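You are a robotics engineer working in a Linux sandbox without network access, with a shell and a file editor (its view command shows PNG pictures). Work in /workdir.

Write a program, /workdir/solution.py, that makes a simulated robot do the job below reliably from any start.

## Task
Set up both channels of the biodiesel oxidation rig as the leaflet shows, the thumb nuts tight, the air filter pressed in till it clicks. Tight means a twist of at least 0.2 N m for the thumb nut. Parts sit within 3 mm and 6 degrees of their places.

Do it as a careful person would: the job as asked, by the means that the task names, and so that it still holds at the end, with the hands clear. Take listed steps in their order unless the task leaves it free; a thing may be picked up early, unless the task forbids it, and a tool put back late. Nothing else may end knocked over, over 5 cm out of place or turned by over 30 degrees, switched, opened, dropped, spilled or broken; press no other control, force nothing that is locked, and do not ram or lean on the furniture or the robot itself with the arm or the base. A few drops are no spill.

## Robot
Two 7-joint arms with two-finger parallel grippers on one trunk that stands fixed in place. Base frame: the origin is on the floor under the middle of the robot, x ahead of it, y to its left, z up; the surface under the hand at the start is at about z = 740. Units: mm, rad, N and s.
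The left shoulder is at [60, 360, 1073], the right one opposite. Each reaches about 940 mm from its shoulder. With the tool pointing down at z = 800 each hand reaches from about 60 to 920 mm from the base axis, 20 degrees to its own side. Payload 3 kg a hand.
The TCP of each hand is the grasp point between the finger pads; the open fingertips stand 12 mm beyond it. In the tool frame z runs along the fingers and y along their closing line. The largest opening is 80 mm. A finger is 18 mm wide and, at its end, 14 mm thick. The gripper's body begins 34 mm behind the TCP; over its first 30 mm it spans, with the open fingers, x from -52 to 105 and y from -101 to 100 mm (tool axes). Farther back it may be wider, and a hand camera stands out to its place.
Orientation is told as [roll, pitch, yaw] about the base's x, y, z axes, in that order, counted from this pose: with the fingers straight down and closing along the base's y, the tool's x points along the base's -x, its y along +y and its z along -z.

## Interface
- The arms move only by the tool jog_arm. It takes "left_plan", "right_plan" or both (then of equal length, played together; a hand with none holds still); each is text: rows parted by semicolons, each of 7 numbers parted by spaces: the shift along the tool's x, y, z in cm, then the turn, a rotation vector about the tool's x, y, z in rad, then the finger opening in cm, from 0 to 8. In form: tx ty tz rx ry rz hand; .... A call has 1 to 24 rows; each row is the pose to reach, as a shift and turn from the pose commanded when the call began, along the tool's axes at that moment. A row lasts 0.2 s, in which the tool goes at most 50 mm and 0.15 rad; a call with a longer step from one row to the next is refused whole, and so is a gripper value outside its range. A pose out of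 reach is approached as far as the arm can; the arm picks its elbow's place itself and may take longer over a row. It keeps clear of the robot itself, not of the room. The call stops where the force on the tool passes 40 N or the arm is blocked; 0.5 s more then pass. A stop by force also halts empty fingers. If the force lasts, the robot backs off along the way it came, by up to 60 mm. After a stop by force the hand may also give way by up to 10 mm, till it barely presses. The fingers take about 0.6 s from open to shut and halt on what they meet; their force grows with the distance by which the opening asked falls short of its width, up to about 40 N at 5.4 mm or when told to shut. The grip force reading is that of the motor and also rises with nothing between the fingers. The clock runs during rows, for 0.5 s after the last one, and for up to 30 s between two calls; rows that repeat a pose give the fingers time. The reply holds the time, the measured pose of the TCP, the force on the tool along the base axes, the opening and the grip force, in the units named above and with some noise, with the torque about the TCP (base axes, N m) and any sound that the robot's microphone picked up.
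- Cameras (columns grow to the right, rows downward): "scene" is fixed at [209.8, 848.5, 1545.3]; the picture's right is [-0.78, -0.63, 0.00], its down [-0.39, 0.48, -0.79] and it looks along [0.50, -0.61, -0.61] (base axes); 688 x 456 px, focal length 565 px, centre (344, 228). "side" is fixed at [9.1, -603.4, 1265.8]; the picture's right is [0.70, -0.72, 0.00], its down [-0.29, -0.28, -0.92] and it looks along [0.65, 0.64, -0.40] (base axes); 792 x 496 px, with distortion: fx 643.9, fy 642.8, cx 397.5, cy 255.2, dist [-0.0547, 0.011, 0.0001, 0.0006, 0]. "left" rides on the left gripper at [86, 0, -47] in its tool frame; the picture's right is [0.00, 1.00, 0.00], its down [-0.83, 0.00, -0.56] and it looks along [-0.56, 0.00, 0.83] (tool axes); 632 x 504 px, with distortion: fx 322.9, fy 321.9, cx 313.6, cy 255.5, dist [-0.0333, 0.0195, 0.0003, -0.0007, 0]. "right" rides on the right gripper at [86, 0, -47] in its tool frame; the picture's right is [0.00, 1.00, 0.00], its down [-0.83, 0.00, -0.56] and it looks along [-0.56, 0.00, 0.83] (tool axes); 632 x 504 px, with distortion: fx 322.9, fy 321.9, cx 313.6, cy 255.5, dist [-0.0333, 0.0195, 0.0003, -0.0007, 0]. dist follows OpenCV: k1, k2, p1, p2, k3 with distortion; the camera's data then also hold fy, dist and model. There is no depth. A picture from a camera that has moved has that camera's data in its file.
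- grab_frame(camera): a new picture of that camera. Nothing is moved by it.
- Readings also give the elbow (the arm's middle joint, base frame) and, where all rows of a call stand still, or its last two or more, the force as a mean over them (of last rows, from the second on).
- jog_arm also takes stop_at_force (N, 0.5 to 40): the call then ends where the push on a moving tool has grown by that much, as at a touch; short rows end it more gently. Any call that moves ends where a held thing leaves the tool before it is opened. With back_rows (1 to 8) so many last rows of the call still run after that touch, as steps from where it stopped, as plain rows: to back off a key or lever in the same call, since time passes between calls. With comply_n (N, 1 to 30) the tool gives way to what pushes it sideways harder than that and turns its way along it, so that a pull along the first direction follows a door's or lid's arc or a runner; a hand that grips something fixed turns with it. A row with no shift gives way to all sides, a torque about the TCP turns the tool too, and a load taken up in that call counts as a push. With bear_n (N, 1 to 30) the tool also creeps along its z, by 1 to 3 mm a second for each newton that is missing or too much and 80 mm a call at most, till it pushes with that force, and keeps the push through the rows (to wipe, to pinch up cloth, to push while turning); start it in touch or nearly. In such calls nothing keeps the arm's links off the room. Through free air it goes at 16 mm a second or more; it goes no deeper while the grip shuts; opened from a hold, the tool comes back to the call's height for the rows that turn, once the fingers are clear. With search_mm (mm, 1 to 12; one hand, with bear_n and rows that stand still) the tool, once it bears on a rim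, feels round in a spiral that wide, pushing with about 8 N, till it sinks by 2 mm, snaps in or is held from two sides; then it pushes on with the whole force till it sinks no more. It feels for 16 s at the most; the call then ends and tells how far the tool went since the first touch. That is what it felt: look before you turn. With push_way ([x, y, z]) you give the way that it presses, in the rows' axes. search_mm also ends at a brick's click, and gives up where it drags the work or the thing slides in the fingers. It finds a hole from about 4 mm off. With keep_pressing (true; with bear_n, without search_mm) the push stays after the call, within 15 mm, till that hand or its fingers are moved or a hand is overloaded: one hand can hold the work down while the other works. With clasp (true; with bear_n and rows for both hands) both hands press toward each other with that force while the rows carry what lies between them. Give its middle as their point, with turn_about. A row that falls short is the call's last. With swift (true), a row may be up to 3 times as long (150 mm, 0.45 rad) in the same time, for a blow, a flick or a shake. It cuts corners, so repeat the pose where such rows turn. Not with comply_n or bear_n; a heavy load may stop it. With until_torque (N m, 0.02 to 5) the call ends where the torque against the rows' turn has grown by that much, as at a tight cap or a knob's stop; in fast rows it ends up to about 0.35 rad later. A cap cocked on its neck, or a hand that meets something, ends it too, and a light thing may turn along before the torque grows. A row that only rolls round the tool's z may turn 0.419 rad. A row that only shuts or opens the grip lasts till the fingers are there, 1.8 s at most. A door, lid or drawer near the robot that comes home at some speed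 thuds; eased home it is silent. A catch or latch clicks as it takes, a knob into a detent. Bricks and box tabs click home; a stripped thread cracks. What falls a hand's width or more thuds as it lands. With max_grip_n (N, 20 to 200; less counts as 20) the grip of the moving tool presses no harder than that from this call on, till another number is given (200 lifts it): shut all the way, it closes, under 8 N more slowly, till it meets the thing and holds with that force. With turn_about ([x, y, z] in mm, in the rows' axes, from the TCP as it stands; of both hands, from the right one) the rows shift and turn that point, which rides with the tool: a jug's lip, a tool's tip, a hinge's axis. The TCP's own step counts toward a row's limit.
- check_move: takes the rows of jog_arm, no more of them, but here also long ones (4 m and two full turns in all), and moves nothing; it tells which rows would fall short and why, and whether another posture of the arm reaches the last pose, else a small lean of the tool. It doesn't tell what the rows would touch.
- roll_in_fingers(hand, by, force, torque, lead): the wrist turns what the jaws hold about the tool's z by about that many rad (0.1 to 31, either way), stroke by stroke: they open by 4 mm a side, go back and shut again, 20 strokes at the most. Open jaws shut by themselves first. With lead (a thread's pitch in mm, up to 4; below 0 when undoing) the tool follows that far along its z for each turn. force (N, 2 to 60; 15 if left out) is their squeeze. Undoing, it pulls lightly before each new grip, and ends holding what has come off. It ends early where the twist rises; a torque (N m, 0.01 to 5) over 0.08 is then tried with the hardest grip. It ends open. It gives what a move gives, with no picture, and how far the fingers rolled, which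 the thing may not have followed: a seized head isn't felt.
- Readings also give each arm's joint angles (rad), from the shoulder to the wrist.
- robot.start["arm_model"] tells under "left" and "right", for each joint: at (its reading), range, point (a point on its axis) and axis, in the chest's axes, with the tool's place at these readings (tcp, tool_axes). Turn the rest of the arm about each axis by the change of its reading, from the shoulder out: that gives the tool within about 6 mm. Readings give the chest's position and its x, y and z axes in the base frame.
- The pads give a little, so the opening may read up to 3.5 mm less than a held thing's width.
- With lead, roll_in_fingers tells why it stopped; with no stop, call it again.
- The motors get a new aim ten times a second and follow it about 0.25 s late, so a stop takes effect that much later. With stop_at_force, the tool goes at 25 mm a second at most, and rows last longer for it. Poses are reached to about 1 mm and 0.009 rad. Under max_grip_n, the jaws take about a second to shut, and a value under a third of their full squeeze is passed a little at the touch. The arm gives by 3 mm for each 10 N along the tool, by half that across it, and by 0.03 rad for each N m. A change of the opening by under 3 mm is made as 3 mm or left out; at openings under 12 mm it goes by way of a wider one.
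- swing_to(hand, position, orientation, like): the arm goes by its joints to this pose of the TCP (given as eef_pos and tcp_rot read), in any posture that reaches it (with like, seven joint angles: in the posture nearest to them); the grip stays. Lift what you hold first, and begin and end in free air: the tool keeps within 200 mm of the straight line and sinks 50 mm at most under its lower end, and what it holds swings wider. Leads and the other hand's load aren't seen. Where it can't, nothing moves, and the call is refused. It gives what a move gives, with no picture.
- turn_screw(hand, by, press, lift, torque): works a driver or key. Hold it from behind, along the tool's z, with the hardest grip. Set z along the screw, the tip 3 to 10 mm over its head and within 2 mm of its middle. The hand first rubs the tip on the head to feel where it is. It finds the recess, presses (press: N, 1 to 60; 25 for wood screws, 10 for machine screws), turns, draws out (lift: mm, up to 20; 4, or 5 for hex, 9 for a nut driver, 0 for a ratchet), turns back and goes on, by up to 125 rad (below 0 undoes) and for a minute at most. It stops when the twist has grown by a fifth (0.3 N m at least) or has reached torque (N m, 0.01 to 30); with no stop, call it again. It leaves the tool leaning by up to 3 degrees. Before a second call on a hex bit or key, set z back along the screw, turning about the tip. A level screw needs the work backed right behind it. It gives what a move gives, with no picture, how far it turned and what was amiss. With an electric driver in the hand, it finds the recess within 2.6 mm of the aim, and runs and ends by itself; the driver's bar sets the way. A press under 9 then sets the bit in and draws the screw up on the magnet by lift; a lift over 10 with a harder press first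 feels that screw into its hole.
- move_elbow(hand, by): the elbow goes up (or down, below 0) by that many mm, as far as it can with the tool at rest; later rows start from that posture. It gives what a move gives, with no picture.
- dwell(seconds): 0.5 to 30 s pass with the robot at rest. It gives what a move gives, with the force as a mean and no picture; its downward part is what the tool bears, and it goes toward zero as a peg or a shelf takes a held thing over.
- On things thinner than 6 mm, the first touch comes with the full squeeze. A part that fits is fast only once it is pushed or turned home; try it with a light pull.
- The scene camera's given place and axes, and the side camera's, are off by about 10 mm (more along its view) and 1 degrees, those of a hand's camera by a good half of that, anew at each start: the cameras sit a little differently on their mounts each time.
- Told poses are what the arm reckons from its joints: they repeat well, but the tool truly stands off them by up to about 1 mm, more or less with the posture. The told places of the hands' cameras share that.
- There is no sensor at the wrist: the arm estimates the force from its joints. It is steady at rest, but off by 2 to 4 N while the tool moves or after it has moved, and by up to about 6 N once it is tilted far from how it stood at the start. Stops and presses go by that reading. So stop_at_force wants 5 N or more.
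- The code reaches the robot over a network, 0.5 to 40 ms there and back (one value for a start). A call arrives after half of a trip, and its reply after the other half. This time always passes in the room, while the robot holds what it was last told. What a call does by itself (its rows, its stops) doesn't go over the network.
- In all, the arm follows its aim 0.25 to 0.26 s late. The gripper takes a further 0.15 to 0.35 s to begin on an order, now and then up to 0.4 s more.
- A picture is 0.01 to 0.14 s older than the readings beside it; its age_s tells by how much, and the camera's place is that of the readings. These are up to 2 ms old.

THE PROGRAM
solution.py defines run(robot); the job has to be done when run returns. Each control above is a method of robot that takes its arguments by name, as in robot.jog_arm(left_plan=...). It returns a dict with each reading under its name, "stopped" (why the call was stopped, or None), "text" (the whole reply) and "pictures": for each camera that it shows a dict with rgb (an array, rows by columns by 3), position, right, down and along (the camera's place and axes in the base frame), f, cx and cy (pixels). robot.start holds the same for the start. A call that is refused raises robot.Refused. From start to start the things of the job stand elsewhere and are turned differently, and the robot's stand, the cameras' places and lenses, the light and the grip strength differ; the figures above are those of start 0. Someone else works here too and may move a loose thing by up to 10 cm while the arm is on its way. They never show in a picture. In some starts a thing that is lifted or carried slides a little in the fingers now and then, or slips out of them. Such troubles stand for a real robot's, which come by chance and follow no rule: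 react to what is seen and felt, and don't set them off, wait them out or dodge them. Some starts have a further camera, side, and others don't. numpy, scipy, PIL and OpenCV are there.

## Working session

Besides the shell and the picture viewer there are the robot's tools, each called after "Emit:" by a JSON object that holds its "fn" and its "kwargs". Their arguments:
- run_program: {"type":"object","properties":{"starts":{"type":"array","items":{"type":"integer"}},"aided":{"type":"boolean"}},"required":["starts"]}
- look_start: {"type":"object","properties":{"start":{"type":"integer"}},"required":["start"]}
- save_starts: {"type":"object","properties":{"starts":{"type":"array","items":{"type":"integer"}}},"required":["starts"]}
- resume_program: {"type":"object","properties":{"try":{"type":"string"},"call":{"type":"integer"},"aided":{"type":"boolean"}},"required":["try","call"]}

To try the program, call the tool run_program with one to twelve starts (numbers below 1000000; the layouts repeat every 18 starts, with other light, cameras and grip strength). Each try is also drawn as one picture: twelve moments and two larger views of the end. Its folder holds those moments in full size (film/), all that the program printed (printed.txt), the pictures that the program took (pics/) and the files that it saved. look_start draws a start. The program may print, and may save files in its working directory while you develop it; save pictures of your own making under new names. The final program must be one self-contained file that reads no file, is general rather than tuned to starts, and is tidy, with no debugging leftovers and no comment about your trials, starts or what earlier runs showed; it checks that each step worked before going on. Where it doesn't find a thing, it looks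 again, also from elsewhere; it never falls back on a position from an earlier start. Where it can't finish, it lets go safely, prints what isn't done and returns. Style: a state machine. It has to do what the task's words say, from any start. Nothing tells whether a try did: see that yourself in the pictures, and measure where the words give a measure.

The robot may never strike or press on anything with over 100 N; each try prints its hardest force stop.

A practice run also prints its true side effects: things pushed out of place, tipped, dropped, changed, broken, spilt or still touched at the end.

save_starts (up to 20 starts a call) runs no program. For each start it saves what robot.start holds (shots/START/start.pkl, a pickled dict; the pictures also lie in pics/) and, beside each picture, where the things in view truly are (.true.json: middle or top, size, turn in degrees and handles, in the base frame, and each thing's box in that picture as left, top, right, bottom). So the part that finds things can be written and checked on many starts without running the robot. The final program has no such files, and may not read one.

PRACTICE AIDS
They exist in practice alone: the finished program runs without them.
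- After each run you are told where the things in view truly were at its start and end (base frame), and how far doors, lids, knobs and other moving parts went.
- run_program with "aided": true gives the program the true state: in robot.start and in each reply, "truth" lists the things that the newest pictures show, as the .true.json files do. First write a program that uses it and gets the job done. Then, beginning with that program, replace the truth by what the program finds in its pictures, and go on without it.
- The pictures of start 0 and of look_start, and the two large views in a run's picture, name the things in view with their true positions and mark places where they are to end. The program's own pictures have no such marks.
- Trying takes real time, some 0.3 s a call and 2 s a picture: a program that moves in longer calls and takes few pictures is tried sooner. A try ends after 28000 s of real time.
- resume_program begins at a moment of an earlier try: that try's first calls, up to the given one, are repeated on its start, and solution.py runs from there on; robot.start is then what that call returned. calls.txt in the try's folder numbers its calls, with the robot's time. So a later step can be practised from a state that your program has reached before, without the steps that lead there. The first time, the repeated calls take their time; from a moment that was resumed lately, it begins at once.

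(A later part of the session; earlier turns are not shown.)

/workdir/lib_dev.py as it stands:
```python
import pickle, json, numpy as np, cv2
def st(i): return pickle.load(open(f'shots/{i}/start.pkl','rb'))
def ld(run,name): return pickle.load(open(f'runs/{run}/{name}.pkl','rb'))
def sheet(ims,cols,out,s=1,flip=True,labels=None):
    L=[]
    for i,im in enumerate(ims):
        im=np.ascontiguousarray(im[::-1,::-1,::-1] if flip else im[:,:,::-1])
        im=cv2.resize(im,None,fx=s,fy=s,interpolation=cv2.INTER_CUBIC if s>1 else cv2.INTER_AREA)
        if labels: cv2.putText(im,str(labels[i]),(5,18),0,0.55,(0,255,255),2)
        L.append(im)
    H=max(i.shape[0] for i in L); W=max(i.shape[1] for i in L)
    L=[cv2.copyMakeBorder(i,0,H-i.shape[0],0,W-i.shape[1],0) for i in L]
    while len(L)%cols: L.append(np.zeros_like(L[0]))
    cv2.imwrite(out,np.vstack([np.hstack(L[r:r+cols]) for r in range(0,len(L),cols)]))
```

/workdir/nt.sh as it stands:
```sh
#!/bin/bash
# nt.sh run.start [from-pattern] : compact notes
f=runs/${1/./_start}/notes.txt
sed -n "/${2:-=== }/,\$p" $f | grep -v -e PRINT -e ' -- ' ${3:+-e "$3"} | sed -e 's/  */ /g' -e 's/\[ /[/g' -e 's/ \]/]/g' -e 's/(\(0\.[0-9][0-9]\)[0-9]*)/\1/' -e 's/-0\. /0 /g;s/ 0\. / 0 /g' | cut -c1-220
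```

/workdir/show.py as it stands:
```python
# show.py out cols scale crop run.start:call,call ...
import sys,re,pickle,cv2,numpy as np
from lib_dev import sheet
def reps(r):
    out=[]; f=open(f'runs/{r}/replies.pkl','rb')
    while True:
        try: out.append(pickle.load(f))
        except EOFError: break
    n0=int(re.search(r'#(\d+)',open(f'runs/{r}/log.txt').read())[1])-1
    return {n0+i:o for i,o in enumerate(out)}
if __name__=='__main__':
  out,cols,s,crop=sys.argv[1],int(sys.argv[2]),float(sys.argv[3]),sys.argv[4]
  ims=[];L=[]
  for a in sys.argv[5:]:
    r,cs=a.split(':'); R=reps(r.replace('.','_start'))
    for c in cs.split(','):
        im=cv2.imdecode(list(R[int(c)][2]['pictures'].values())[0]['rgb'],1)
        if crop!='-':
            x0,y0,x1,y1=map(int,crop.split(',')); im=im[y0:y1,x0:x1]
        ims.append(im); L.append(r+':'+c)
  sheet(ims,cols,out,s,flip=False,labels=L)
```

```bash
cd /workdir; for s in 5 6 13 14; do echo "#### $s"; grep -n -e SETBACK -e SLID -e BLOCKED -e "search " -e "in hole" -e review -e searched -e pressed runs/011_start$s/notes.txt | cut -c1-130 | sed 's/  */ /g'; done; ./nt.sh 011.5 "electrode" look
```

```text
#### 5
47: 46 pressed [ 0.77 -0.32 0.9 ] [-7.5 5.7 27.8] snap
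56: 51 review cup 0.38 97.00
263: 186 searched [ 0.19 -0.37 0.13] [0.8 1. 2.1] stopped in row 2 (left hand): it sank and bears again, or is held from two sid
282: 199 in hand 0.75 0.86 [-0.09 -0.14 0.11 -0.34 1.07 -4.07] [-1.24 -0.14 0.74 0.14 -4.48 -1.35] SLID
287: 202 in hand 0.78 0.89 [ 0.07 -0.04 -0.07 1.42 3.8 3.83] [ 0.56 0. -0.28 -0.12 -0.05 2.2 ] SLID
288: 203 searched [-0.65 -0.67 3.87] [ 1.1 1.8 -0.2] stopped in row 2 (right hand): it sank and bears again, or is held from two
289: 204 SETBACK 1 carry
298: 209 in hand 0.36 0.57 [ 0.07 -0.04 -0.33 0.06 2.59 -3.48] [-0.13 0.11 -0.55 -0.24 25.43 1.29] SLID
360: 249 in hand 0.59 0.78 [ 0.18 0.15 0.27 -0.89 2.36 2.36] [ 0.13 0.14 2.24 -0.9 -2.03 1.38] SLID
#### 6
47: 46 pressed [ 1.64 -0.12 -0.14] [-6.8 2.9 27.8] snap
251: 184 SETBACK 1 choose
292: 210 searched [-0.83 -0.92 3.67] [1.6 1.3 0.7] stopped in row 2 (right hand): it sank and bears again, or is held from two si
293: 211 SETBACK 1 carry
297: 213 in hand 0.61 0.78 [-0.03 0.04 -0.01 -0.44 -2.33 0.76] [-0.88 0.03 0.56 -0.09 0.3 1.9 ] SLID
#### 13
47: 46 pressed [ 1.05 -0.63 0.43] [-8.2 3.2 29.4] snap
241: 170 searched [0.17 0.14 0.04] [1.2 0. 2.6] stopped in row 2 (left hand): it sank and bears again, or is held from two sides;
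266: 186 searched [-0.5 -0.3 -0.58] [ 2.4 -0.9 1.5] stopped in row 2 (left hand): it sank and bears again, or is held from two 
291: 203 searched [ 0.1 -0.48 -0.27] [1.1 1. 2.5] stopped in row 2 (right hand): it sank and bears again, or is held from two si
337: 233 searched [1.88 0.88 1. ] [ 1.9 -0.8 1.6] stopped in row 2 (left hand): it sank and bears again, or is held from two sid
#### 14
48: 44 pressed [ 1.57 -0.17 0.53] [-8.8 3.3 29.4] snap
239: 169 searched [-0.85 0.3 -0.29] [ 1.4 -0.6 -0.1] stopped in row 2 (left hand): it sank and bears again, or is held from two 
264: 186 searched [ 1.25 -0.28 -0.36] [ 0.2 -1.2 0.6] stopped in row 2 (left hand): it sank and bears again, or is held from two 
281: 201 SETBACK 1 choose
300: 212 in hand 0.80 0.94 [-0.11 0.02 0.09 -1.72 -6.03 -3.42] [-0.85 -0.03 0.59 0.02 0.7 0.72] SLID
301: 213 searched [1.11 0.22 3.49] [ 1.7 -0.3 -0.5] stopped in row 2 (right hand): it sank and bears again, or is held from two si
302: 214 SETBACK 2 carry
354: 247 searched [1.38 0.21 1.01] [ 0.4 -1. 0. ] stopped in row 2 (left hand): it sank and bears again, or is held from two sid
 26 electrode rack 0.86 [776.09 -243.79 739.71 0 0. -0.]
 26 standing cover 0.95 [584.85 349.79 739.71 0 0 -1.62] True
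 26 standing cover 0.81 [619.04 -193.2 739.71 0 0. 1.7] True
 26 standing head 0.89 [575.2 189.77 739.71 0 0. 1.92] True
 26 standing head 0.84 [567.19 -42.26 739.71 0 0 -1.9] True
 26 standing cup 0.76 [664.66 323.41 739.71 0 0. 0.] True
 26 standing cup 0.58 [653.65 -290.28 739.71 0 0. 0.] True
 26 standing sleeve 0.79 [701.79 -166.38 739.71 0 0. 0.] True
 26 standing sleeve 0.79 [696.2 232.02 739.71 0 0. 0.] True
 26 standing sleeve 0.49 [847.35 375.45 739.71 0 0. 0.] 0
 26 standing nut 0.96 [580.36 77.83 739.71 0 0. 0.] True
 26 standing nut 0.95 [580.68 78.46 739.71 0 0. 0.] False
 26 standing nut 0.94 [632.47 130.57 739.71 0 0. 0.] True
 26 standing nut 0.89 [632.2 130.04 739.71 0 0. 0.] 0
=== [('filter', 0)] call 26 t=38
 26 plan right False 0.62 [755.96 -318.76 831.71] 0.04 [775.38 51.83 852.71] -2.32 0.16
 28 located 0.81 [-0.57 -0.11 0.02 -1.74 0.28 0.]
 30 down None [0.27 0.02 -0.33 0 0 0.]
 31 gap 20.50 [1. -0.2 1.4]
 32 gripped [0.8] [111.] [-0.09 -0.03 0 -0.44 3.63 -2.93] [-0.46 -0.29 0.33]
 35 in hand 0.74 0.76 [0.06 -0.03 -0.07 0.38 1.94 0.83] [0.19 -0.01 -0.19 0.08 3.73 0.53] 
 36 hover [0.51 0.12 16.15]
 37 lowered False [0.17 -0.15 8.35] [1. 0.6 -0.5]
 43 check 0.95 156.00 [-0.32 0.46 2.32 -0.88 0.75 -0.]
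 45 touched [0.27 -0.32 2.2] [0.9 2.1 2.] 
 46 pressed [0.77 -0.32 0.9] [-7.5 5.7 27.8] snap
 48 check 0.93 156.00 [-0.35 0.42 0.93 0.24 0.96 -0.]
=== [('probe', 0)] call 48 t=84
 48 plan right False 9.84 [756.05 -263.76 807.71] 0.13 [687.38 52.09 820.71] 0.04 0.00
 51 located 0.94 [0.34 -0.19 -0.03 0.2 -6.55 -0.]
 51 review cup 0.38 97.00
 51 standing sleeve 0.50 [846.09 -175.6 740. 0 0. 0.] False
 53 down None [-0.14 -0.08 -0.25 0 0 -0.]
 54 gap 12.90 [1.5 0.1 -0.5]
 55 gripped [0.81] [36.] [0.07 -0.06 0 0.06 0.4 -0.02] [0.4 -0.26 0.29]
 57 in hand 0.90 0.92 [0.05 0 0 -0.14 2.51 0.58] [1.39 0 -0.69 -0.34 -3.4 -0.47] 
 58 hover [0.3 0.18 40.43]
 59 lowered True [0.71 0.52 -0.18] [0.6 0.4 0.3]
 62 check 0.96 73.00 [0.13 0.13 -0.06 -1.19 -4.34 0.]
=== [('sleeve', -1)] call 62 t=107
 62 plan right False 5.83 [701.79 -166.38 799.71] 0.31 [725.26 9.98 809.71] 1.09 0.00
 65 located 0.83 [-0.39 -0.17 0 0. 0 0.]
 65 standing cover 0.51 [576. -166.23 740. 0 0. 0.32] False
 67 down None [-1. -0.28 0.48 0 0 -0.01]
 68 gap 45.20 [1. 0.8 -0.4]
 69 gripped [0.84] [123.] [-0.05 -0.47 0.02 0 0. -0.01] [1.09 -0.32 -0.37]
 71 in hand 0.92 0.93 [0.2 0.06 -0.11 0.94 -1.35 2.43] [0.38 0.06 -0.21 0.24 -4.15 1.28] 
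 72 hover [-0.06 0.14 49.18]
 73 lowered True [0.3 -0.2 0.18] [0.4 0.4 0.3]
 76 check 0.90 102.00 [0.22 -0.23 0.62 1.61 -1.27 0.]
=== [('sleeve', 1)] call 76 t=131
 76 plan left False 5.79 [696.2 232.02 799.71] -1.70 [725.51 93.98 809.71] -1.09 0.00
 80 located 0.89 [0.11 -0.02 0 0. 0 0.]
 82 down None [-0.4 0.07 -0.65 0 0 0.]
 83 gap 45.20 [0.1 1.9 1.4]
 84 gripped [0.73] [122.] [0.15 -0.08 0 0. 0 -0.] [-0.01 0.46 0.07]
 86 in hand 0.93 0.93 [0.07 0 -0.05 0.14 -0.78 1.] [0.15 0 -0.11 0.05 -1.07 0.6] 
 87 hover [0.04 -0.32 49.04]
 88 lowered True [0.57 -0.44 0.24] [0.3 1.9 0.1]
 91 check 0.96 83.00 [0.23 0.18 0.56 -4.15 0.74 0.]
=== [('tube', -1)] call 91 t=159
 91 plan left False 9.70 [775.92 349.2 857.71] -1.01 [725.26 9.98 864.71] -0.74 0.00
 93 located 0.70 [0.34 0 -0.02 1.07 -5.51 0.]
 95 down None [-0.22 0.09 -0.07 0 0 0.]
 96 gap 31.50 [-0.5 1.9 1.]
 97 gripped [0.69] [158.] [0.5 0.44 0 3.04 -5.37 3.25] [0.05 0.49 -0.38]
 99 in hand 0.65 0.74 [-0.09 0 0.1 0.82 -2.22 -1.54] [-0.88 0.03 0.68 1.15 0.21 -0.26] 
 100 hover [-0.51 -0.02 58.79]
 101 lowered True [0.6 -0.34 0.19] [-0.2 1.4 2.5]
 104 check 0.75 211.00 [-0.18 -0.27 -0.6 -1.44 -7.21 0.01]
=== [('tube', 1)] call 104 t=180
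 104 plan left False 9.88 [776.08 409.2 857.71] 0.48 [725.51 93.98 864.71] -0.74 0.00
 107 located 0.75 [-1.79 0.34 0.02 3.93 6.49 -0.]
 109 down None [0.96 1.08 -0.58 0 0 -0.]
 110 gap 31.90 [0.1 -0.4 0.1]
 111 gripped [0.68] [164.] [-0.54 0.79 0 3.14 -7.32 2.2] [-0.65 0.24 0.58]
 113 in hand 0.72 0.71 [0.03 0.06 0.1 1.33 1.94 -0.19] [-0.63 0.08 0.59 0.92 4.17 0.61] 
 114 hover [0.34 0.1 59.51]
 115 lowered False [0.43 -0.12 0.11] [-2.3 2.1 9.2]
 118 check 0.84 211.00 [-0.18 -0.05 -0.14 1.72 -5.33 0.]
=== [('cup', 1)] call 118 t=203
 118 plan left False 9.81 [664.66 323.41 803.71] -0.04 [725.72 168.98 858.71] -0.92 0.00
 121 located 0.76 [-0.26 0.34 0 0. 0 0.]
 121 standing cover 0.46 [544.28 320.95 740. 0 0. -0.27] False
 123 down None [0.49 -0.17 -0.13 0 0 -0.]
 124 gap 50.20 [-0.1 1. 1.9]
 125 gripped [0.71] [234.] [-0.37 -0.03 0 0. 0 12.65] [-0.25 0.35 -0.1]
 127 in hand 0.77 0.76 [0.03 0.06 0.02 -0.55 -4.4 -0.66] [-0.38 0.11 0.38 -0.25 -5.36 0.71] 
 128 hover [-0.24 -0.27 12.54]
 129 lowered True [0.56 -0.08 0.04] [-0.6 1.8 2.1]
 132 check 0.80 269.00 [0.17 0 -0.27 -4.67 3.03 0.01]
=== [('cup', -1)] call 132 t=223
 132 plan right False 9.86 [653.65 -290.28 803.71] 0.13 [725.04 -65.02 858.71] 0.87 0.00
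 135 located 0.65 [-0.39 0.29 0 0. 0 0.]
 137 down None [-0.79 0.05 -0.35 0 0 0.]
 138 gap 49.80 [0.2 0.7 -0.7]
 139 gripped [0.48] [212.] [-0.07 0.16 0 0. 0 3.3] [0.65 -0.47 0.45]
 141 in hand 0.60 0.59 [-0.01 0.04 0 -0.57 -3.56 -0.1] [-0.06 0.03 0.08 -0.44 -6.06 -0.21] 
 142 hover [0.11 0.46 12.21]
 143 lowered True [0.16 0.02 0.01] [0.8 1.1 -0.2]
 146 check 0.64 271.00 [-0.01 -0.16 0.26 1.44 1.87 -0.]
=== [('cover', -1)] call 146 t=243
 146 plan right False 7.06 [619.04 -193.2 756.21] -1.44 [725.04 -65.02 874.21] -1.57 0.00
 149 located 0.87 [0.61 0.82 0 0. 0 -1.02]
 151 down None [0.08 0 -0.16 0 0. 0.]
 152 gap 52.80 [1.1 1.1 -0.9]
 153 gripped [0.87] [179.] [-0.85 0.36 -0.01 0 0. -5.] [-0.2 -0.34 -0.16]
 155 in hand 0.80 0.80 [-0.17 0 0.09 -0.3 2.64 -0.62] [-0.25 0 0.15 0.26 2.8 -0.37] 
 156 hover [-0.64 0.09 31.24]
 157 lowered True [0.22 0.15 0.34] [0.5 0.7 -1.]
 160 check 0.84 208.00 [0.16 -0.36 -0.36 -3.39 3.47 1.88]
=== [('cover', 1)] call 160 t=264
 160 plan left False 6.93 [584.85 349.79 756.21] 1.52 [725.72 168.98 874.21] 1.57 0.00
 163 located 0.84 [0.61 -0.82 0 0. 0 0.9]
 165 down None [0.7 0.13 -0.12 0 0 -0.]
 166 gap 52.80 [0.6 -0.9 1.]
 167 gripped [0.9] [182.] [-0.23 0.26 0 0 0. -0.8] [-0.25 0.58 -0.05]
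 169 in hand 0.86 0.87 [-0.06 -0.02 0.04 -0.2 0.51 0.1] [-0.09 -0.03 0.06 -0.17 0.39 0.02] 
 170 hover [-0.25 -0.48 30.87]
 171 lowered True [-0.23 -0.28 0.17] [1.5 1.6 2.]
 174 check 0.87 207.00 [-0.16 0.36 -0.09 -0.53 -4.09 -0.08]
=== [('head', 1)] call 174 t=288
 174 plan left False 5.90 [575.2 189.77 756.71] -0.98 [725.51 93.98 882.71] -1.33 0.00
 176 located 0.96 [0.16 0.13 0 0. 0 -3.39]
 178 down None [0.95 0.14 -0.29 0 0 -0.]
 179 gap 36.90 [-0.8 2. 1.3]
 180 gripped [0.94] [136.] [0.68 0.99 -0.02 0 0. 16.85] [-0.7 0.74 0.26]
 182 in hand 0.88 0.94 [-0.1 0.06 0.09 0.03 -0.14 0.25] [-1.83 -0.09 1.27 0.58 -20.68 2.24] 
 183 hover [0.24 -0.45 22.91]
 184 lowered True [0.54 0.15 4.21] [-0.8 1.4 1.1]
 185 in hand 0.90 0.89 [-0.12 0.04 0.03 -1.87 -4.79 -2.62] [-0.2 0.03 0.13 -1.24 -8.99 -1.38] 
 186 searched [0.19 -0.37 0.13] [0.8 1. 2.1] stopped in row 2 (left hand): it sank and bears again, or is held from two sides; the commanded pose is now the measured one
 187 lowered True [0.65 -0.37 0.12] [-1.1 0.7 1.7]
 190 check 0.97 151.00 [0.22 -0.18 -0.18 2.02 -0.77 -9.31]
=== [('head', -1)] call 190 t=316
 190 plan right False 4.89 [567.19 -42.26 756.71] 1.00 [725.26 9.98 882.71] 1.33 0.00
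 193 located 0.99 [-0.42 0.11 0 0. 0 -1.84]
 195 down None [-0.13 -0.47 -0.04 0 0.01 -0.]
 196 gap 36.90 [1.1 0.8 0.5]
 197 gripped [0.88] [136.] [0.31 -0.86 -0.03 0 0. -15.28] [0.74 -0.33 -0.1]
 199 in hand 0.75 0.86 [-0.09 -0.14 0.11 -0.34 1.07 -4.07] [-1.24 -0.14 0.74 0.14 -4.48 -1.35] SLID
 200 hover [-0.18 -0.11 22.81]
 201 lowered True [0.51 0.36 3.51] [2.4 2.1 0.3]
 202 in hand 0.78 0.89 [0.07 -0.04 -0.07 1.42 3.8 3.83] [0.56 0 -0.28 -0.12 -0.05 2.2] SLID
 203 searched [-0.65 -0.67 3.87] [1.1 1.8 -0.2] stopped in row 2 (right hand): it sank and bears again, or is held from two sides; the commanded pose is now the measured one
 204 SETBACK 1 carry
 206 in hand 0.61 0.64 [-0.03 -0.18 -0.36 1.2 5.79 -2.92] [0.08 -0.06 -0.64 0.22 24.68 -2.11] 
 207 hover [-0.01 0.25 22.69]
 208 lowered True [-0.33 -0.55 3.69] [0.9 1.5 -0.1]
 209 in hand 0.36 0.57 [0.07 -0.04 -0.33 0.06 2.59 -3.48] [-0.13 0.11 -0.55 -0.24 25.43 1.29] SLID
 212 check 0.94 151.00 [-0.23 -1.45 -0.19 0.3 -1.88 52.87]
=== [('nut', -1)] call 212 t=349
 212 plan left False 7.54 [780.18 260.19 887.21] -0.00 [749.37 17.02 918.21] -0.01 0.00
 215 located 0.95 [0.27 -0.48 -0.02 -2.98 4.37 -5.86]
 217 down None [0.19 0.05 -0.21 0 0 0.]
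 218 gap 11.00 [-0.2 0.9 1.3]
 219 gripped [0.93] [91.] [-0.01 0.73 0 -6.14 4.78 -15.46] [0.26 0.39 0.63]
 221 in hand 0.86 0.91 [0.03 0.02 0.02 0.36 3.5 0.76] [-2.07 -0.01 1.76 -0.65 45.37 0.16] 
 222 hover [-0.13 0.09 108.67]
 223 lowered True [1.39 -0.49 1.72] [-1.5 0.5 1.4]
 226 check 0.97 88.00 [0.15 -0.19 0 -2.44 1.94 7.84]
=== [('lance', 1)] call 226 t=375
 226 plan left False 9.89 [780.29 302.19 887.21] -0.00 [750.54 87.02 918.21] -0.01 0.00
 228 located 0.87 [0.31 -0.47 -0.01 -2.4 2.47 13.69]
 230 down None [0.06 0.61 0.59 0 0. 0.]
 231 gap 11.00 [0.1 1. 0.5]
 232 gripped [0.86] [92.] [-0.1 0.79 0 -9.51 -0.49 -18.34] [0.29 0.22 -0.91]
 234 in hand 0.84 0.87 [0.01 0.03 0.03 -0.76 0.49 1.27] [-0.68 0.02 0.74 -1.08 15.1 0.95] 
 235 hover [0.19 0.28 108.53]
 236 lowered True [-0.13 -0.31 2.73] [0.2 -1. 1.8]
 237 in hand 0.88 0.88 [-0.04 0.03 -0.02 -0.54 -1.56 -0.17] [-0.07 0.02 0.01 -0.34 -2.28 0.3] 
 240 check 0.95 96.00 [0.12 -0.12 0.03 2.71 0.17 13.1]
=== [('electrode', 1)] call 240 t=397
 240 plan left False 2.96 [756.22 -158.76 823.71] -0.66 [726.11 178.13 892.71] -1.27 0.40
 243 located 0.82 [0.7 0.48 -0.04 -1.38 0.02 -0.]
 245 down None [-0.59 0.47 -0.08 0 0 -0.]
 246 gap 17.10 [-0.7 0.5 1.4]
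 247 gripped [0.76] [65.] [0.51 0.41 0.02 1.54 0.98 -0.07] [-0.09 0.15 0.22]
 249 in hand 0.59 0.78 [0.18 0.15 0.27 -0.89 2.36 2.36] [0.13 0.14 2.24 -0.9 -2.03 1.38] SLID
 250 hover [0.25 0.34 61.92]
 251 lowered True [0.15 -0.56 0.02] [-0.3 0.6 1.4]
 254 check 0.88 105.00 [0.27 -0.51 -0.8 -2.85 -0.21 -0.]
=== [('electrode', -1)] call 254 t=420
 254 plan right False 9.70 [756.14 -208.76 823.71] 0.22 [725.4 -73.86 892.71] 1.40 0.00
 257 located 0.89 [0.39 -0.01 -0.01 0.84 -6.84 -0.]
 259 down None [-0.03 0.09 0.31 0 0 0.]
 260 gap 17.90 [0.8 0.5 0.3]
 261 gripped [0.77] [62.] [0.07 0.19 0.01 0.42 -4.19 0.03] [0.1 -0.34 -0.68]
 263 in hand 0.69 0.68 [0 -0.06 0.01 0.56 1.24 0.01] [-0.92 -0.06 -0.22 1.11 -56.56 -0.16] 
 264 hover [0.38 0.31 61.21]
 265 lowered True [0.28 0 0.01] [0.8 1.5 0.5]
 268 check 0.92 111.00 [-0.67 0.74 -0.37 4.33 -1.96 -0.01]
=== [('bridge', 1)] call 268 t=443
 268 plan right False 4.69 [806.17 -188.84 819.21] 1.57 [725.88 129.2 918.2] 1.57 0.24
 270 located 0.93 [0.37 -0.09 -0.01 -0.05 3.34 -0.]
 272 down None [-0.41 -0.48 -0.29 0 0. 0.]
 273 gap 12.20 [0.5 1.5 -0.5]
 274 gripped [0.73] [79.] [0.48 -0.32 0 -0.54 0.01 -2.17] [1.73 -0.34 -0.55]
 276 in hand 0.66 0.68 [-0.07 -0.07 -0.13 -0.22 -0.22 -4.79] [-0.73 -0.05 -0.07 -0.19 -3.85 -5.13] 
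 277 hover [-0.06 -0.14 18.62]
 278 lowered False [0.14 0.21 0.82] [-0.2 0 6.7]
 281 check 0.80 71.00 [0.48 0.12 -0.17 -1.35 4.48 11.]
=== [('bridge', -1)] call 281 t=462
 281 plan right False 9.50 [806.01 -288.84 819.21] -1.57 [724.91 -24.75 918.21] 1.59 0.00
 285 located 0.94 [-0.04 0.54 -0.01 -0.89 -0.1 0.39]
 287 down None [-0.23 -0.01 -0.32 0 0. 0.]
 288 gap 11.00 [1. 1.7 0.4]
 289 gripped [0.78] [62.] [-0.05 0.39 0 4.01 2.31 10.81] [-0.14 0.03 -0.24]
 292 in hand 0.63 0.65 [0.02 -0.15 -0.01 1.45 0.5 -3.61] [0.1 -0.18 -0.04 1.54 -22. -4.26] 
 293 hover [-0.12 0.12 17.47]
 294 lowered True [0.18 -0.09 0.67] [2.3 1.3 0.6]
 297 check 0.92 93.00 [-0.34 0.37 0.04 -5.06 -2.87 -6.83]
=== [] call 297 t=489
```

View /workdir/runs/011_start5/film.png

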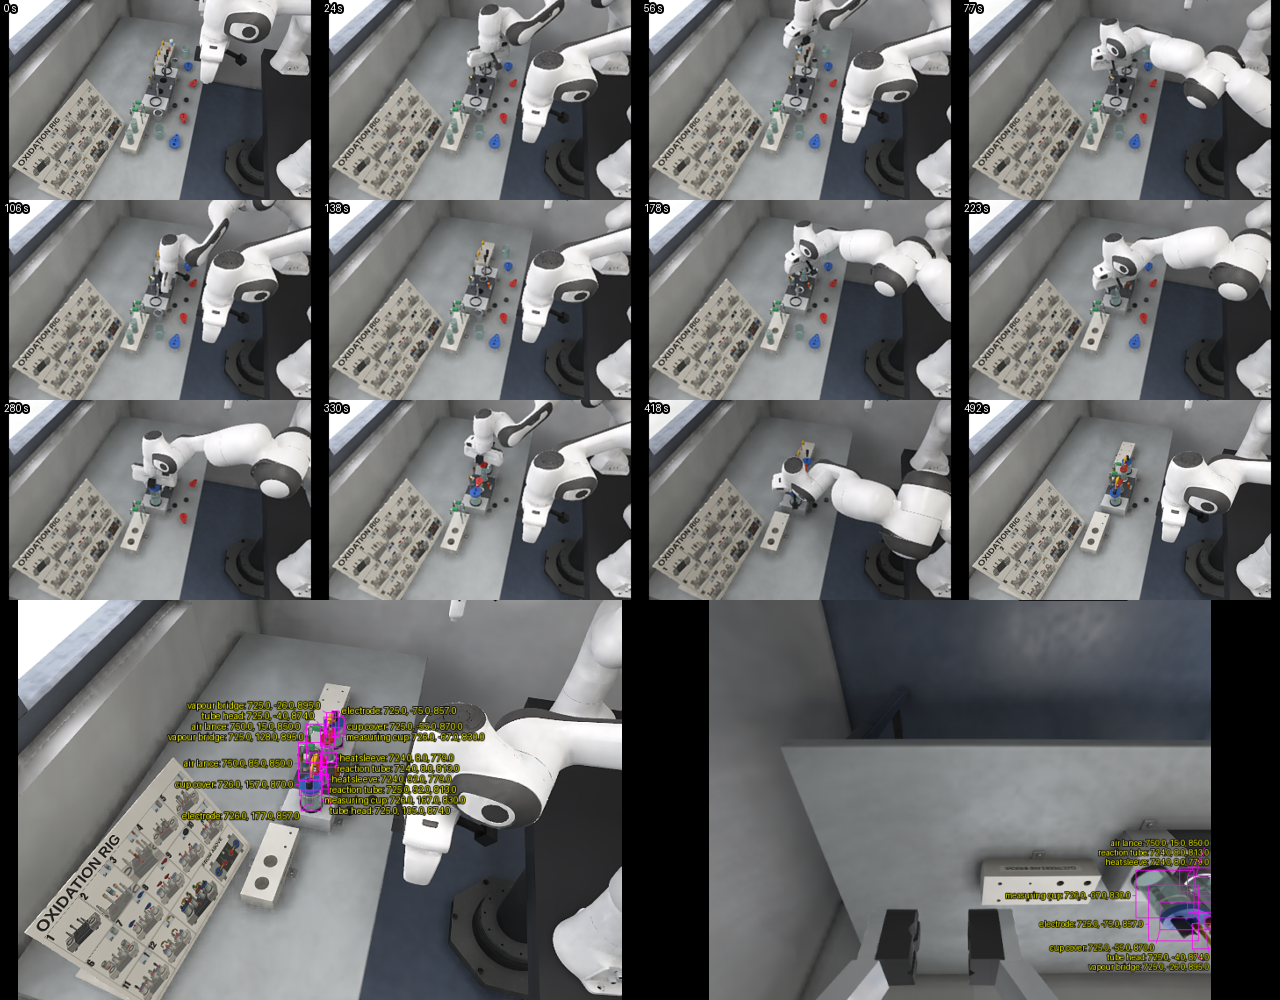

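```bash
cd /workdir && python3 show.py v/a.png 3 1.6 130,100,500,420 011.5:199,202,206,209,212,154
```

```text
Traceback (most recent call last):
  File "/workdir/show.py", line 17, in <module>
    im=cv2.imdecode(list(R[int(c)][2]['pictures'].values())[0]['rgb'],1)
                    ~~~~~~~~~~~~~~~~~~~~~~~~~~~~~~~~~~~~~~~^^^
IndexError: list index out of range
```

View /workdir/v/a.png

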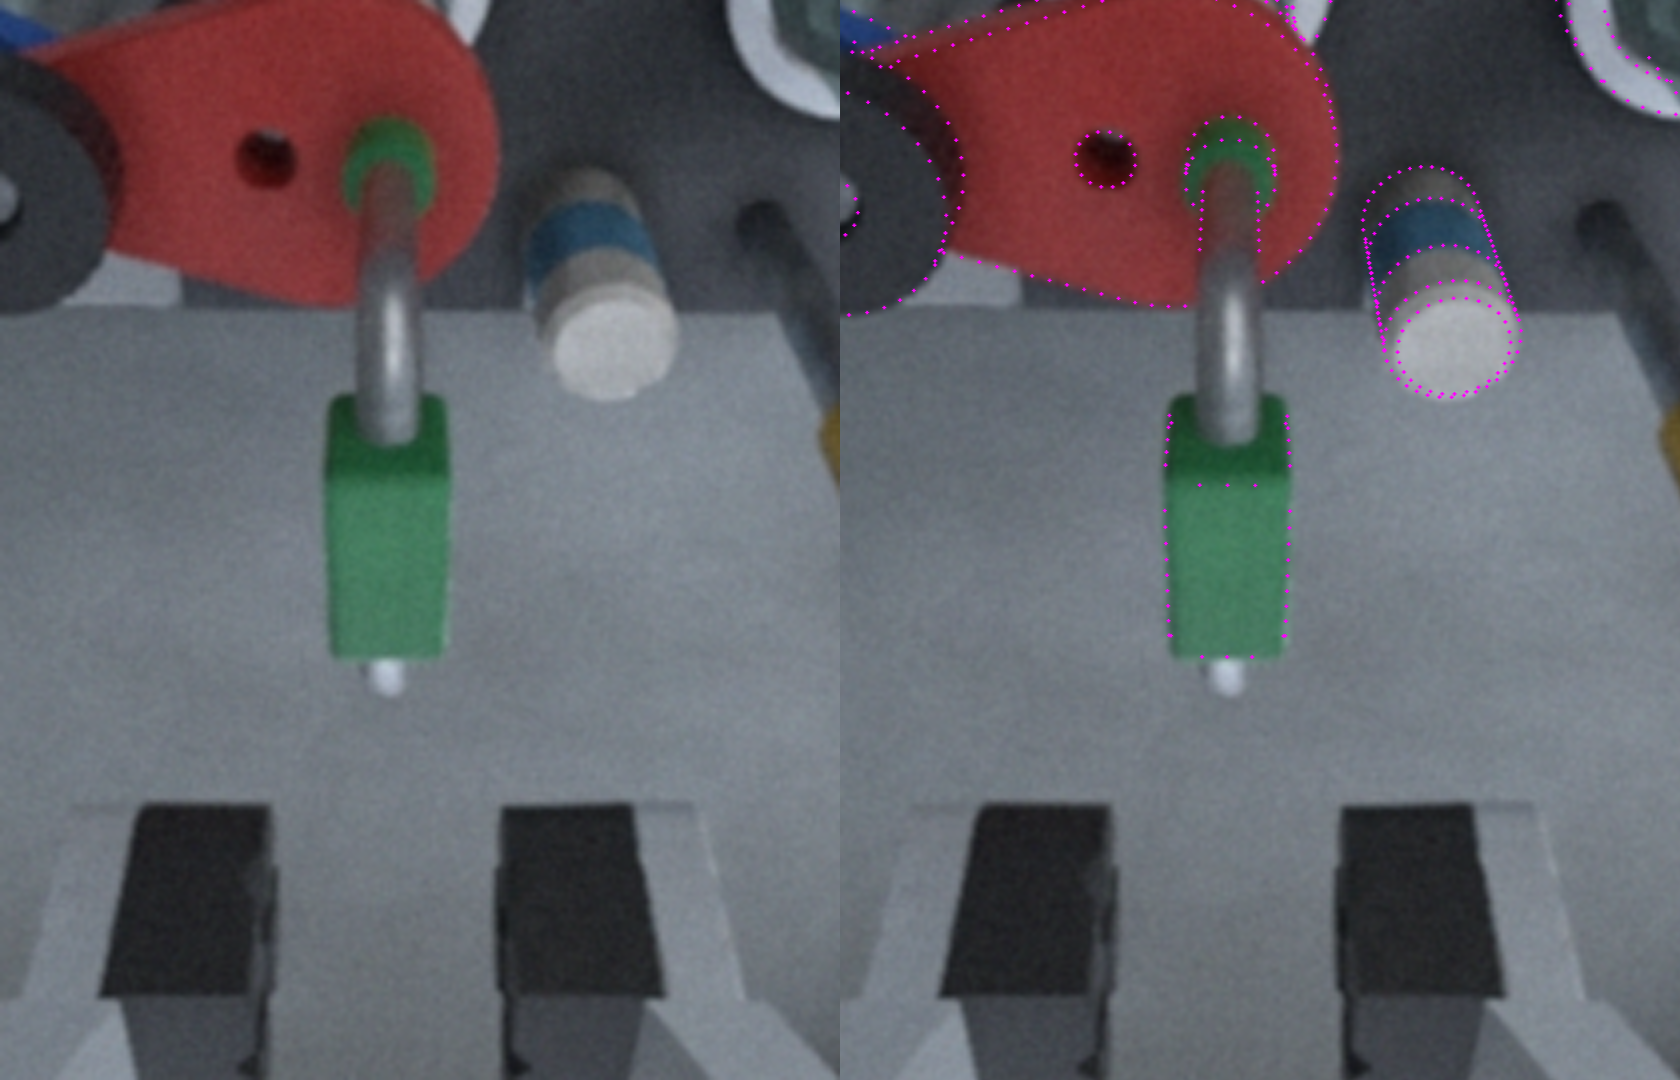

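```bash
cd /workdir && python3 show.py v/a.png 3 1.4 130,100,500,420 011.5:199,202,206,209,212,197 && for s in 5 6 13 14; do ./nt.sh 011.$s "=== ..'head'" look | sed '/nut/,$d' | grep -e "in hand" -e lowered -e searched -e check -e === | cut -c1-120; done
```

```text
=== [('head', 1)] call 174 t=288
 182 in hand 0.88 0.94 [-0.1 0.06 0.09 0.03 -0.14 0.25] [-1.83 -0.09 1.27 0.58 -20.68 2.24] 
 184 lowered True [0.54 0.15 4.21] [-0.8 1.4 1.1]
 185 in hand 0.90 0.89 [-0.12 0.04 0.03 -1.87 -4.79 -2.62] [-0.2 0.03 0.13 -1.24 -8.99 -1.38] 
 186 searched [0.19 -0.37 0.13] [0.8 1. 2.1] stopped in row 2 (left hand): it sank and bears again, or is held from two 
 187 lowered True [0.65 -0.37 0.12] [-1.1 0.7 1.7]
 190 check 0.97 151.00 [0.22 -0.18 -0.18 2.02 -0.77 -9.31]
=== [('head', -1)] call 190 t=316
 199 in hand 0.75 0.86 [-0.09 -0.14 0.11 -0.34 1.07 -4.07] [-1.24 -0.14 0.74 0.14 -4.48 -1.35] SLID
 201 lowered True [0.51 0.36 3.51] [2.4 2.1 0.3]
 202 in hand 0.78 0.89 [0.07 -0.04 -0.07 1.42 3.8 3.83] [0.56 0 -0.28 -0.12 -0.05 2.2] SLID
 203 searched [-0.65 -0.67 3.87] [1.1 1.8 -0.2] stopped in row 2 (right hand): it sank and bears again, or is held from 
 206 in hand 0.61 0.64 [-0.03 -0.18 -0.36 1.2 5.79 -2.92] [0.08 -0.06 -0.64 0.22 24.68 -2.11] 
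 208 lowered True [-0.33 -0.55 3.69] [0.9 1.5 -0.1]
 209 in hand 0.36 0.57 [0.07 -0.04 -0.33 0.06 2.59 -3.48] [-0.13 0.11 -0.55 -0.24 25.43 1.29] SLID
 212 check 0.94 151.00 [-0.23 -1.45 -0.19 0.3 -1.88 52.87]
=== [('head', 1)] call 173 t=295
=== [('head', 1)] call 184 t=313
 192 in hand 0.78 0.82 [0 -0.01 0 0.39 -2.36 0.14] [-0.12 0 0.06 0.22 -3.83 0.25] 
 194 lowered True [0.12 -0.22 -0.17] [0.3 -0.7 0.5]
 197 check 0.87 152.00 [-0.04 0.38 -0.17 -2.28 -0.6 -9.16]
=== [('head', -1)] call 197 t=333
 206 in hand 0.79 0.79 [-0.02 0.05 0.16 -0.19 0.76 -0.73] [-1.24 0.06 1.08 0.03 1.06 0.86] 
 208 lowered True [0.4 0.11 4.22] [0.3 0.2 0.1]
 209 in hand 0.77 0.79 [-0.07 -0.02 0.11 -1.23 -4.22 -3.49] [-0.73 -0.01 0.54 0 1.86 0.19] 
 210 searched [-0.83 -0.92 3.67] [1.6 1.3 0.7] stopped in row 2 (right hand): it sank and bears again, or is held from t
 213 in hand 0.61 0.78 [-0.03 0.04 -0.01 -0.44 -2.33 0.76] [-0.88 0.03 0.56 -0.09 0.3 1.9] SLID
 215 lowered True [0.46 -0.21 3.3] [-1.6 0.7 2.1]
 216 in hand 0.41 0.41 [-0.01 -0.03 -0.46 0.38 1.05 -0.54] [-0.02 -0.03 -0.49 0.19 2.12 -1.] 
 219 check 0.95 139.00 [0.11 -0.37 -0.35 -0.73 -1.28 8.47]
=== [('head', 1)] call 174 t=298
 182 in hand 0.96 0.96 [-0.04 0.03 0.03 -0.08 -2. -0.36] [-0.14 0.03 0.12 -0.08 -4.92 0.13] 
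 184 lowered True [0.4 -0.4 3.55] [1.1 -0.1 1.8]
 185 in hand 0.92 0.88 [0.02 0.01 -0.02 0.64 -0.06 2.17] [-0.76 0 0.66 -0.61 -24.5 -0.34] 
 186 searched [-0.5 -0.3 -0.58] [2.4 -0.9 1.5] stopped in row 2 (left hand): it sank and bears again, or is held from tw
 187 lowered True [0.09 -0.99 -0.58] [0.9 0.1 1.5]
 190 check 0.97 153.00 [0.03 0.36 -0.25 0.78 -0.76 0.4]
=== [('head', -1)] call 190 t=327
 199 in hand 0.92 0.82 [-0.15 -0.01 0.06 -0.66 0.91 0.07] [-1.71 0.05 1.08 0.07 -20.19 -0.64] 
 201 lowered True [0.19 0.56 3.87] [0.3 -0.6 0.2]
 202 in hand 0.91 0.91 [-0.04 -0.01 -0.01 -0.74 -0.84 1.29] [-0.08 -0.01 0.02 -0.65 -1.37 1.29] 
 203 searched [0.1 -0.48 -0.27] [1.1 1. 2.5] stopped in row 2 (right hand): it sank and bears again, or is held from two
 204 lowered False [0.19 -0.15 -0.27] [-2.2 -0.1 8.2]
 207 check 0.99 150.00 [0.26 0.65 -0.22 -5.87 -3.01 2.14]
=== [('head', 1)] call 173 t=285
 182 in hand 0.90 0.90 [-0.04 0.05 -0.01 -0.22 -1.88 -0.78] [-0.12 0.04 0.04 -0.28 -3.81 -0.77] 
 184 lowered True [0.06 -0.49 3.83] [-0.3 0.2 -0.6]
 185 in hand 0.85 0.84 [-0.03 0.05 -0.02 -0.56 -1.24 0.77] [-0.06 0.04 0.03 -0.47 -3.62 0.28] 
 186 searched [1.25 -0.28 -0.36] [0.2 -1.2 0.6] stopped in row 2 (left hand): it sank and bears again, or is held from t
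 187 lowered True [0.98 -0.19 -0.35] [-0.6 -1.1 1.1]
 190 check 0.91 151.00 [0.37 -0.58 -0.06 1.05 0.12 -4.29]
=== [('head', -1)] call 190 t=324
=== [('head', -1)] call 201 t=343
 209 in hand 0.85 0.90 [-0.04 -0.05 0.05 -0.24 0.28 -1.94] [-0.94 -0.09 0.62 -0.01 -2.31 -2.] 
 211 lowered True [0.05 -0.02 4.22] [0.7 -0.4 0.3]
 212 in hand 0.80 0.94 [-0.11 0.02 0.09 -1.72 -6.03 -3.42] [-0.85 -0.03 0.59 0.02 0.7 0.72] SLID
 213 searched [1.11 0.22 3.49] [1.7 -0.3 -0.5] stopped in row 2 (right hand): it sank and bears again, or is held from t
 216 in hand 0.92 0.92 [-0.04 -0.04 -0.07 0.3 -0.56 1.11] [-0.07 -0.04 -0.07 0.37 -0.5 1.24] 
 218 lowered True [0.24 -0.1 -0.42] [-0.4 -0.4 0.8]
 221 check 0.97 152.00 [0.37 0.29 -0.11 -1.94 -1.18 5.41]
```

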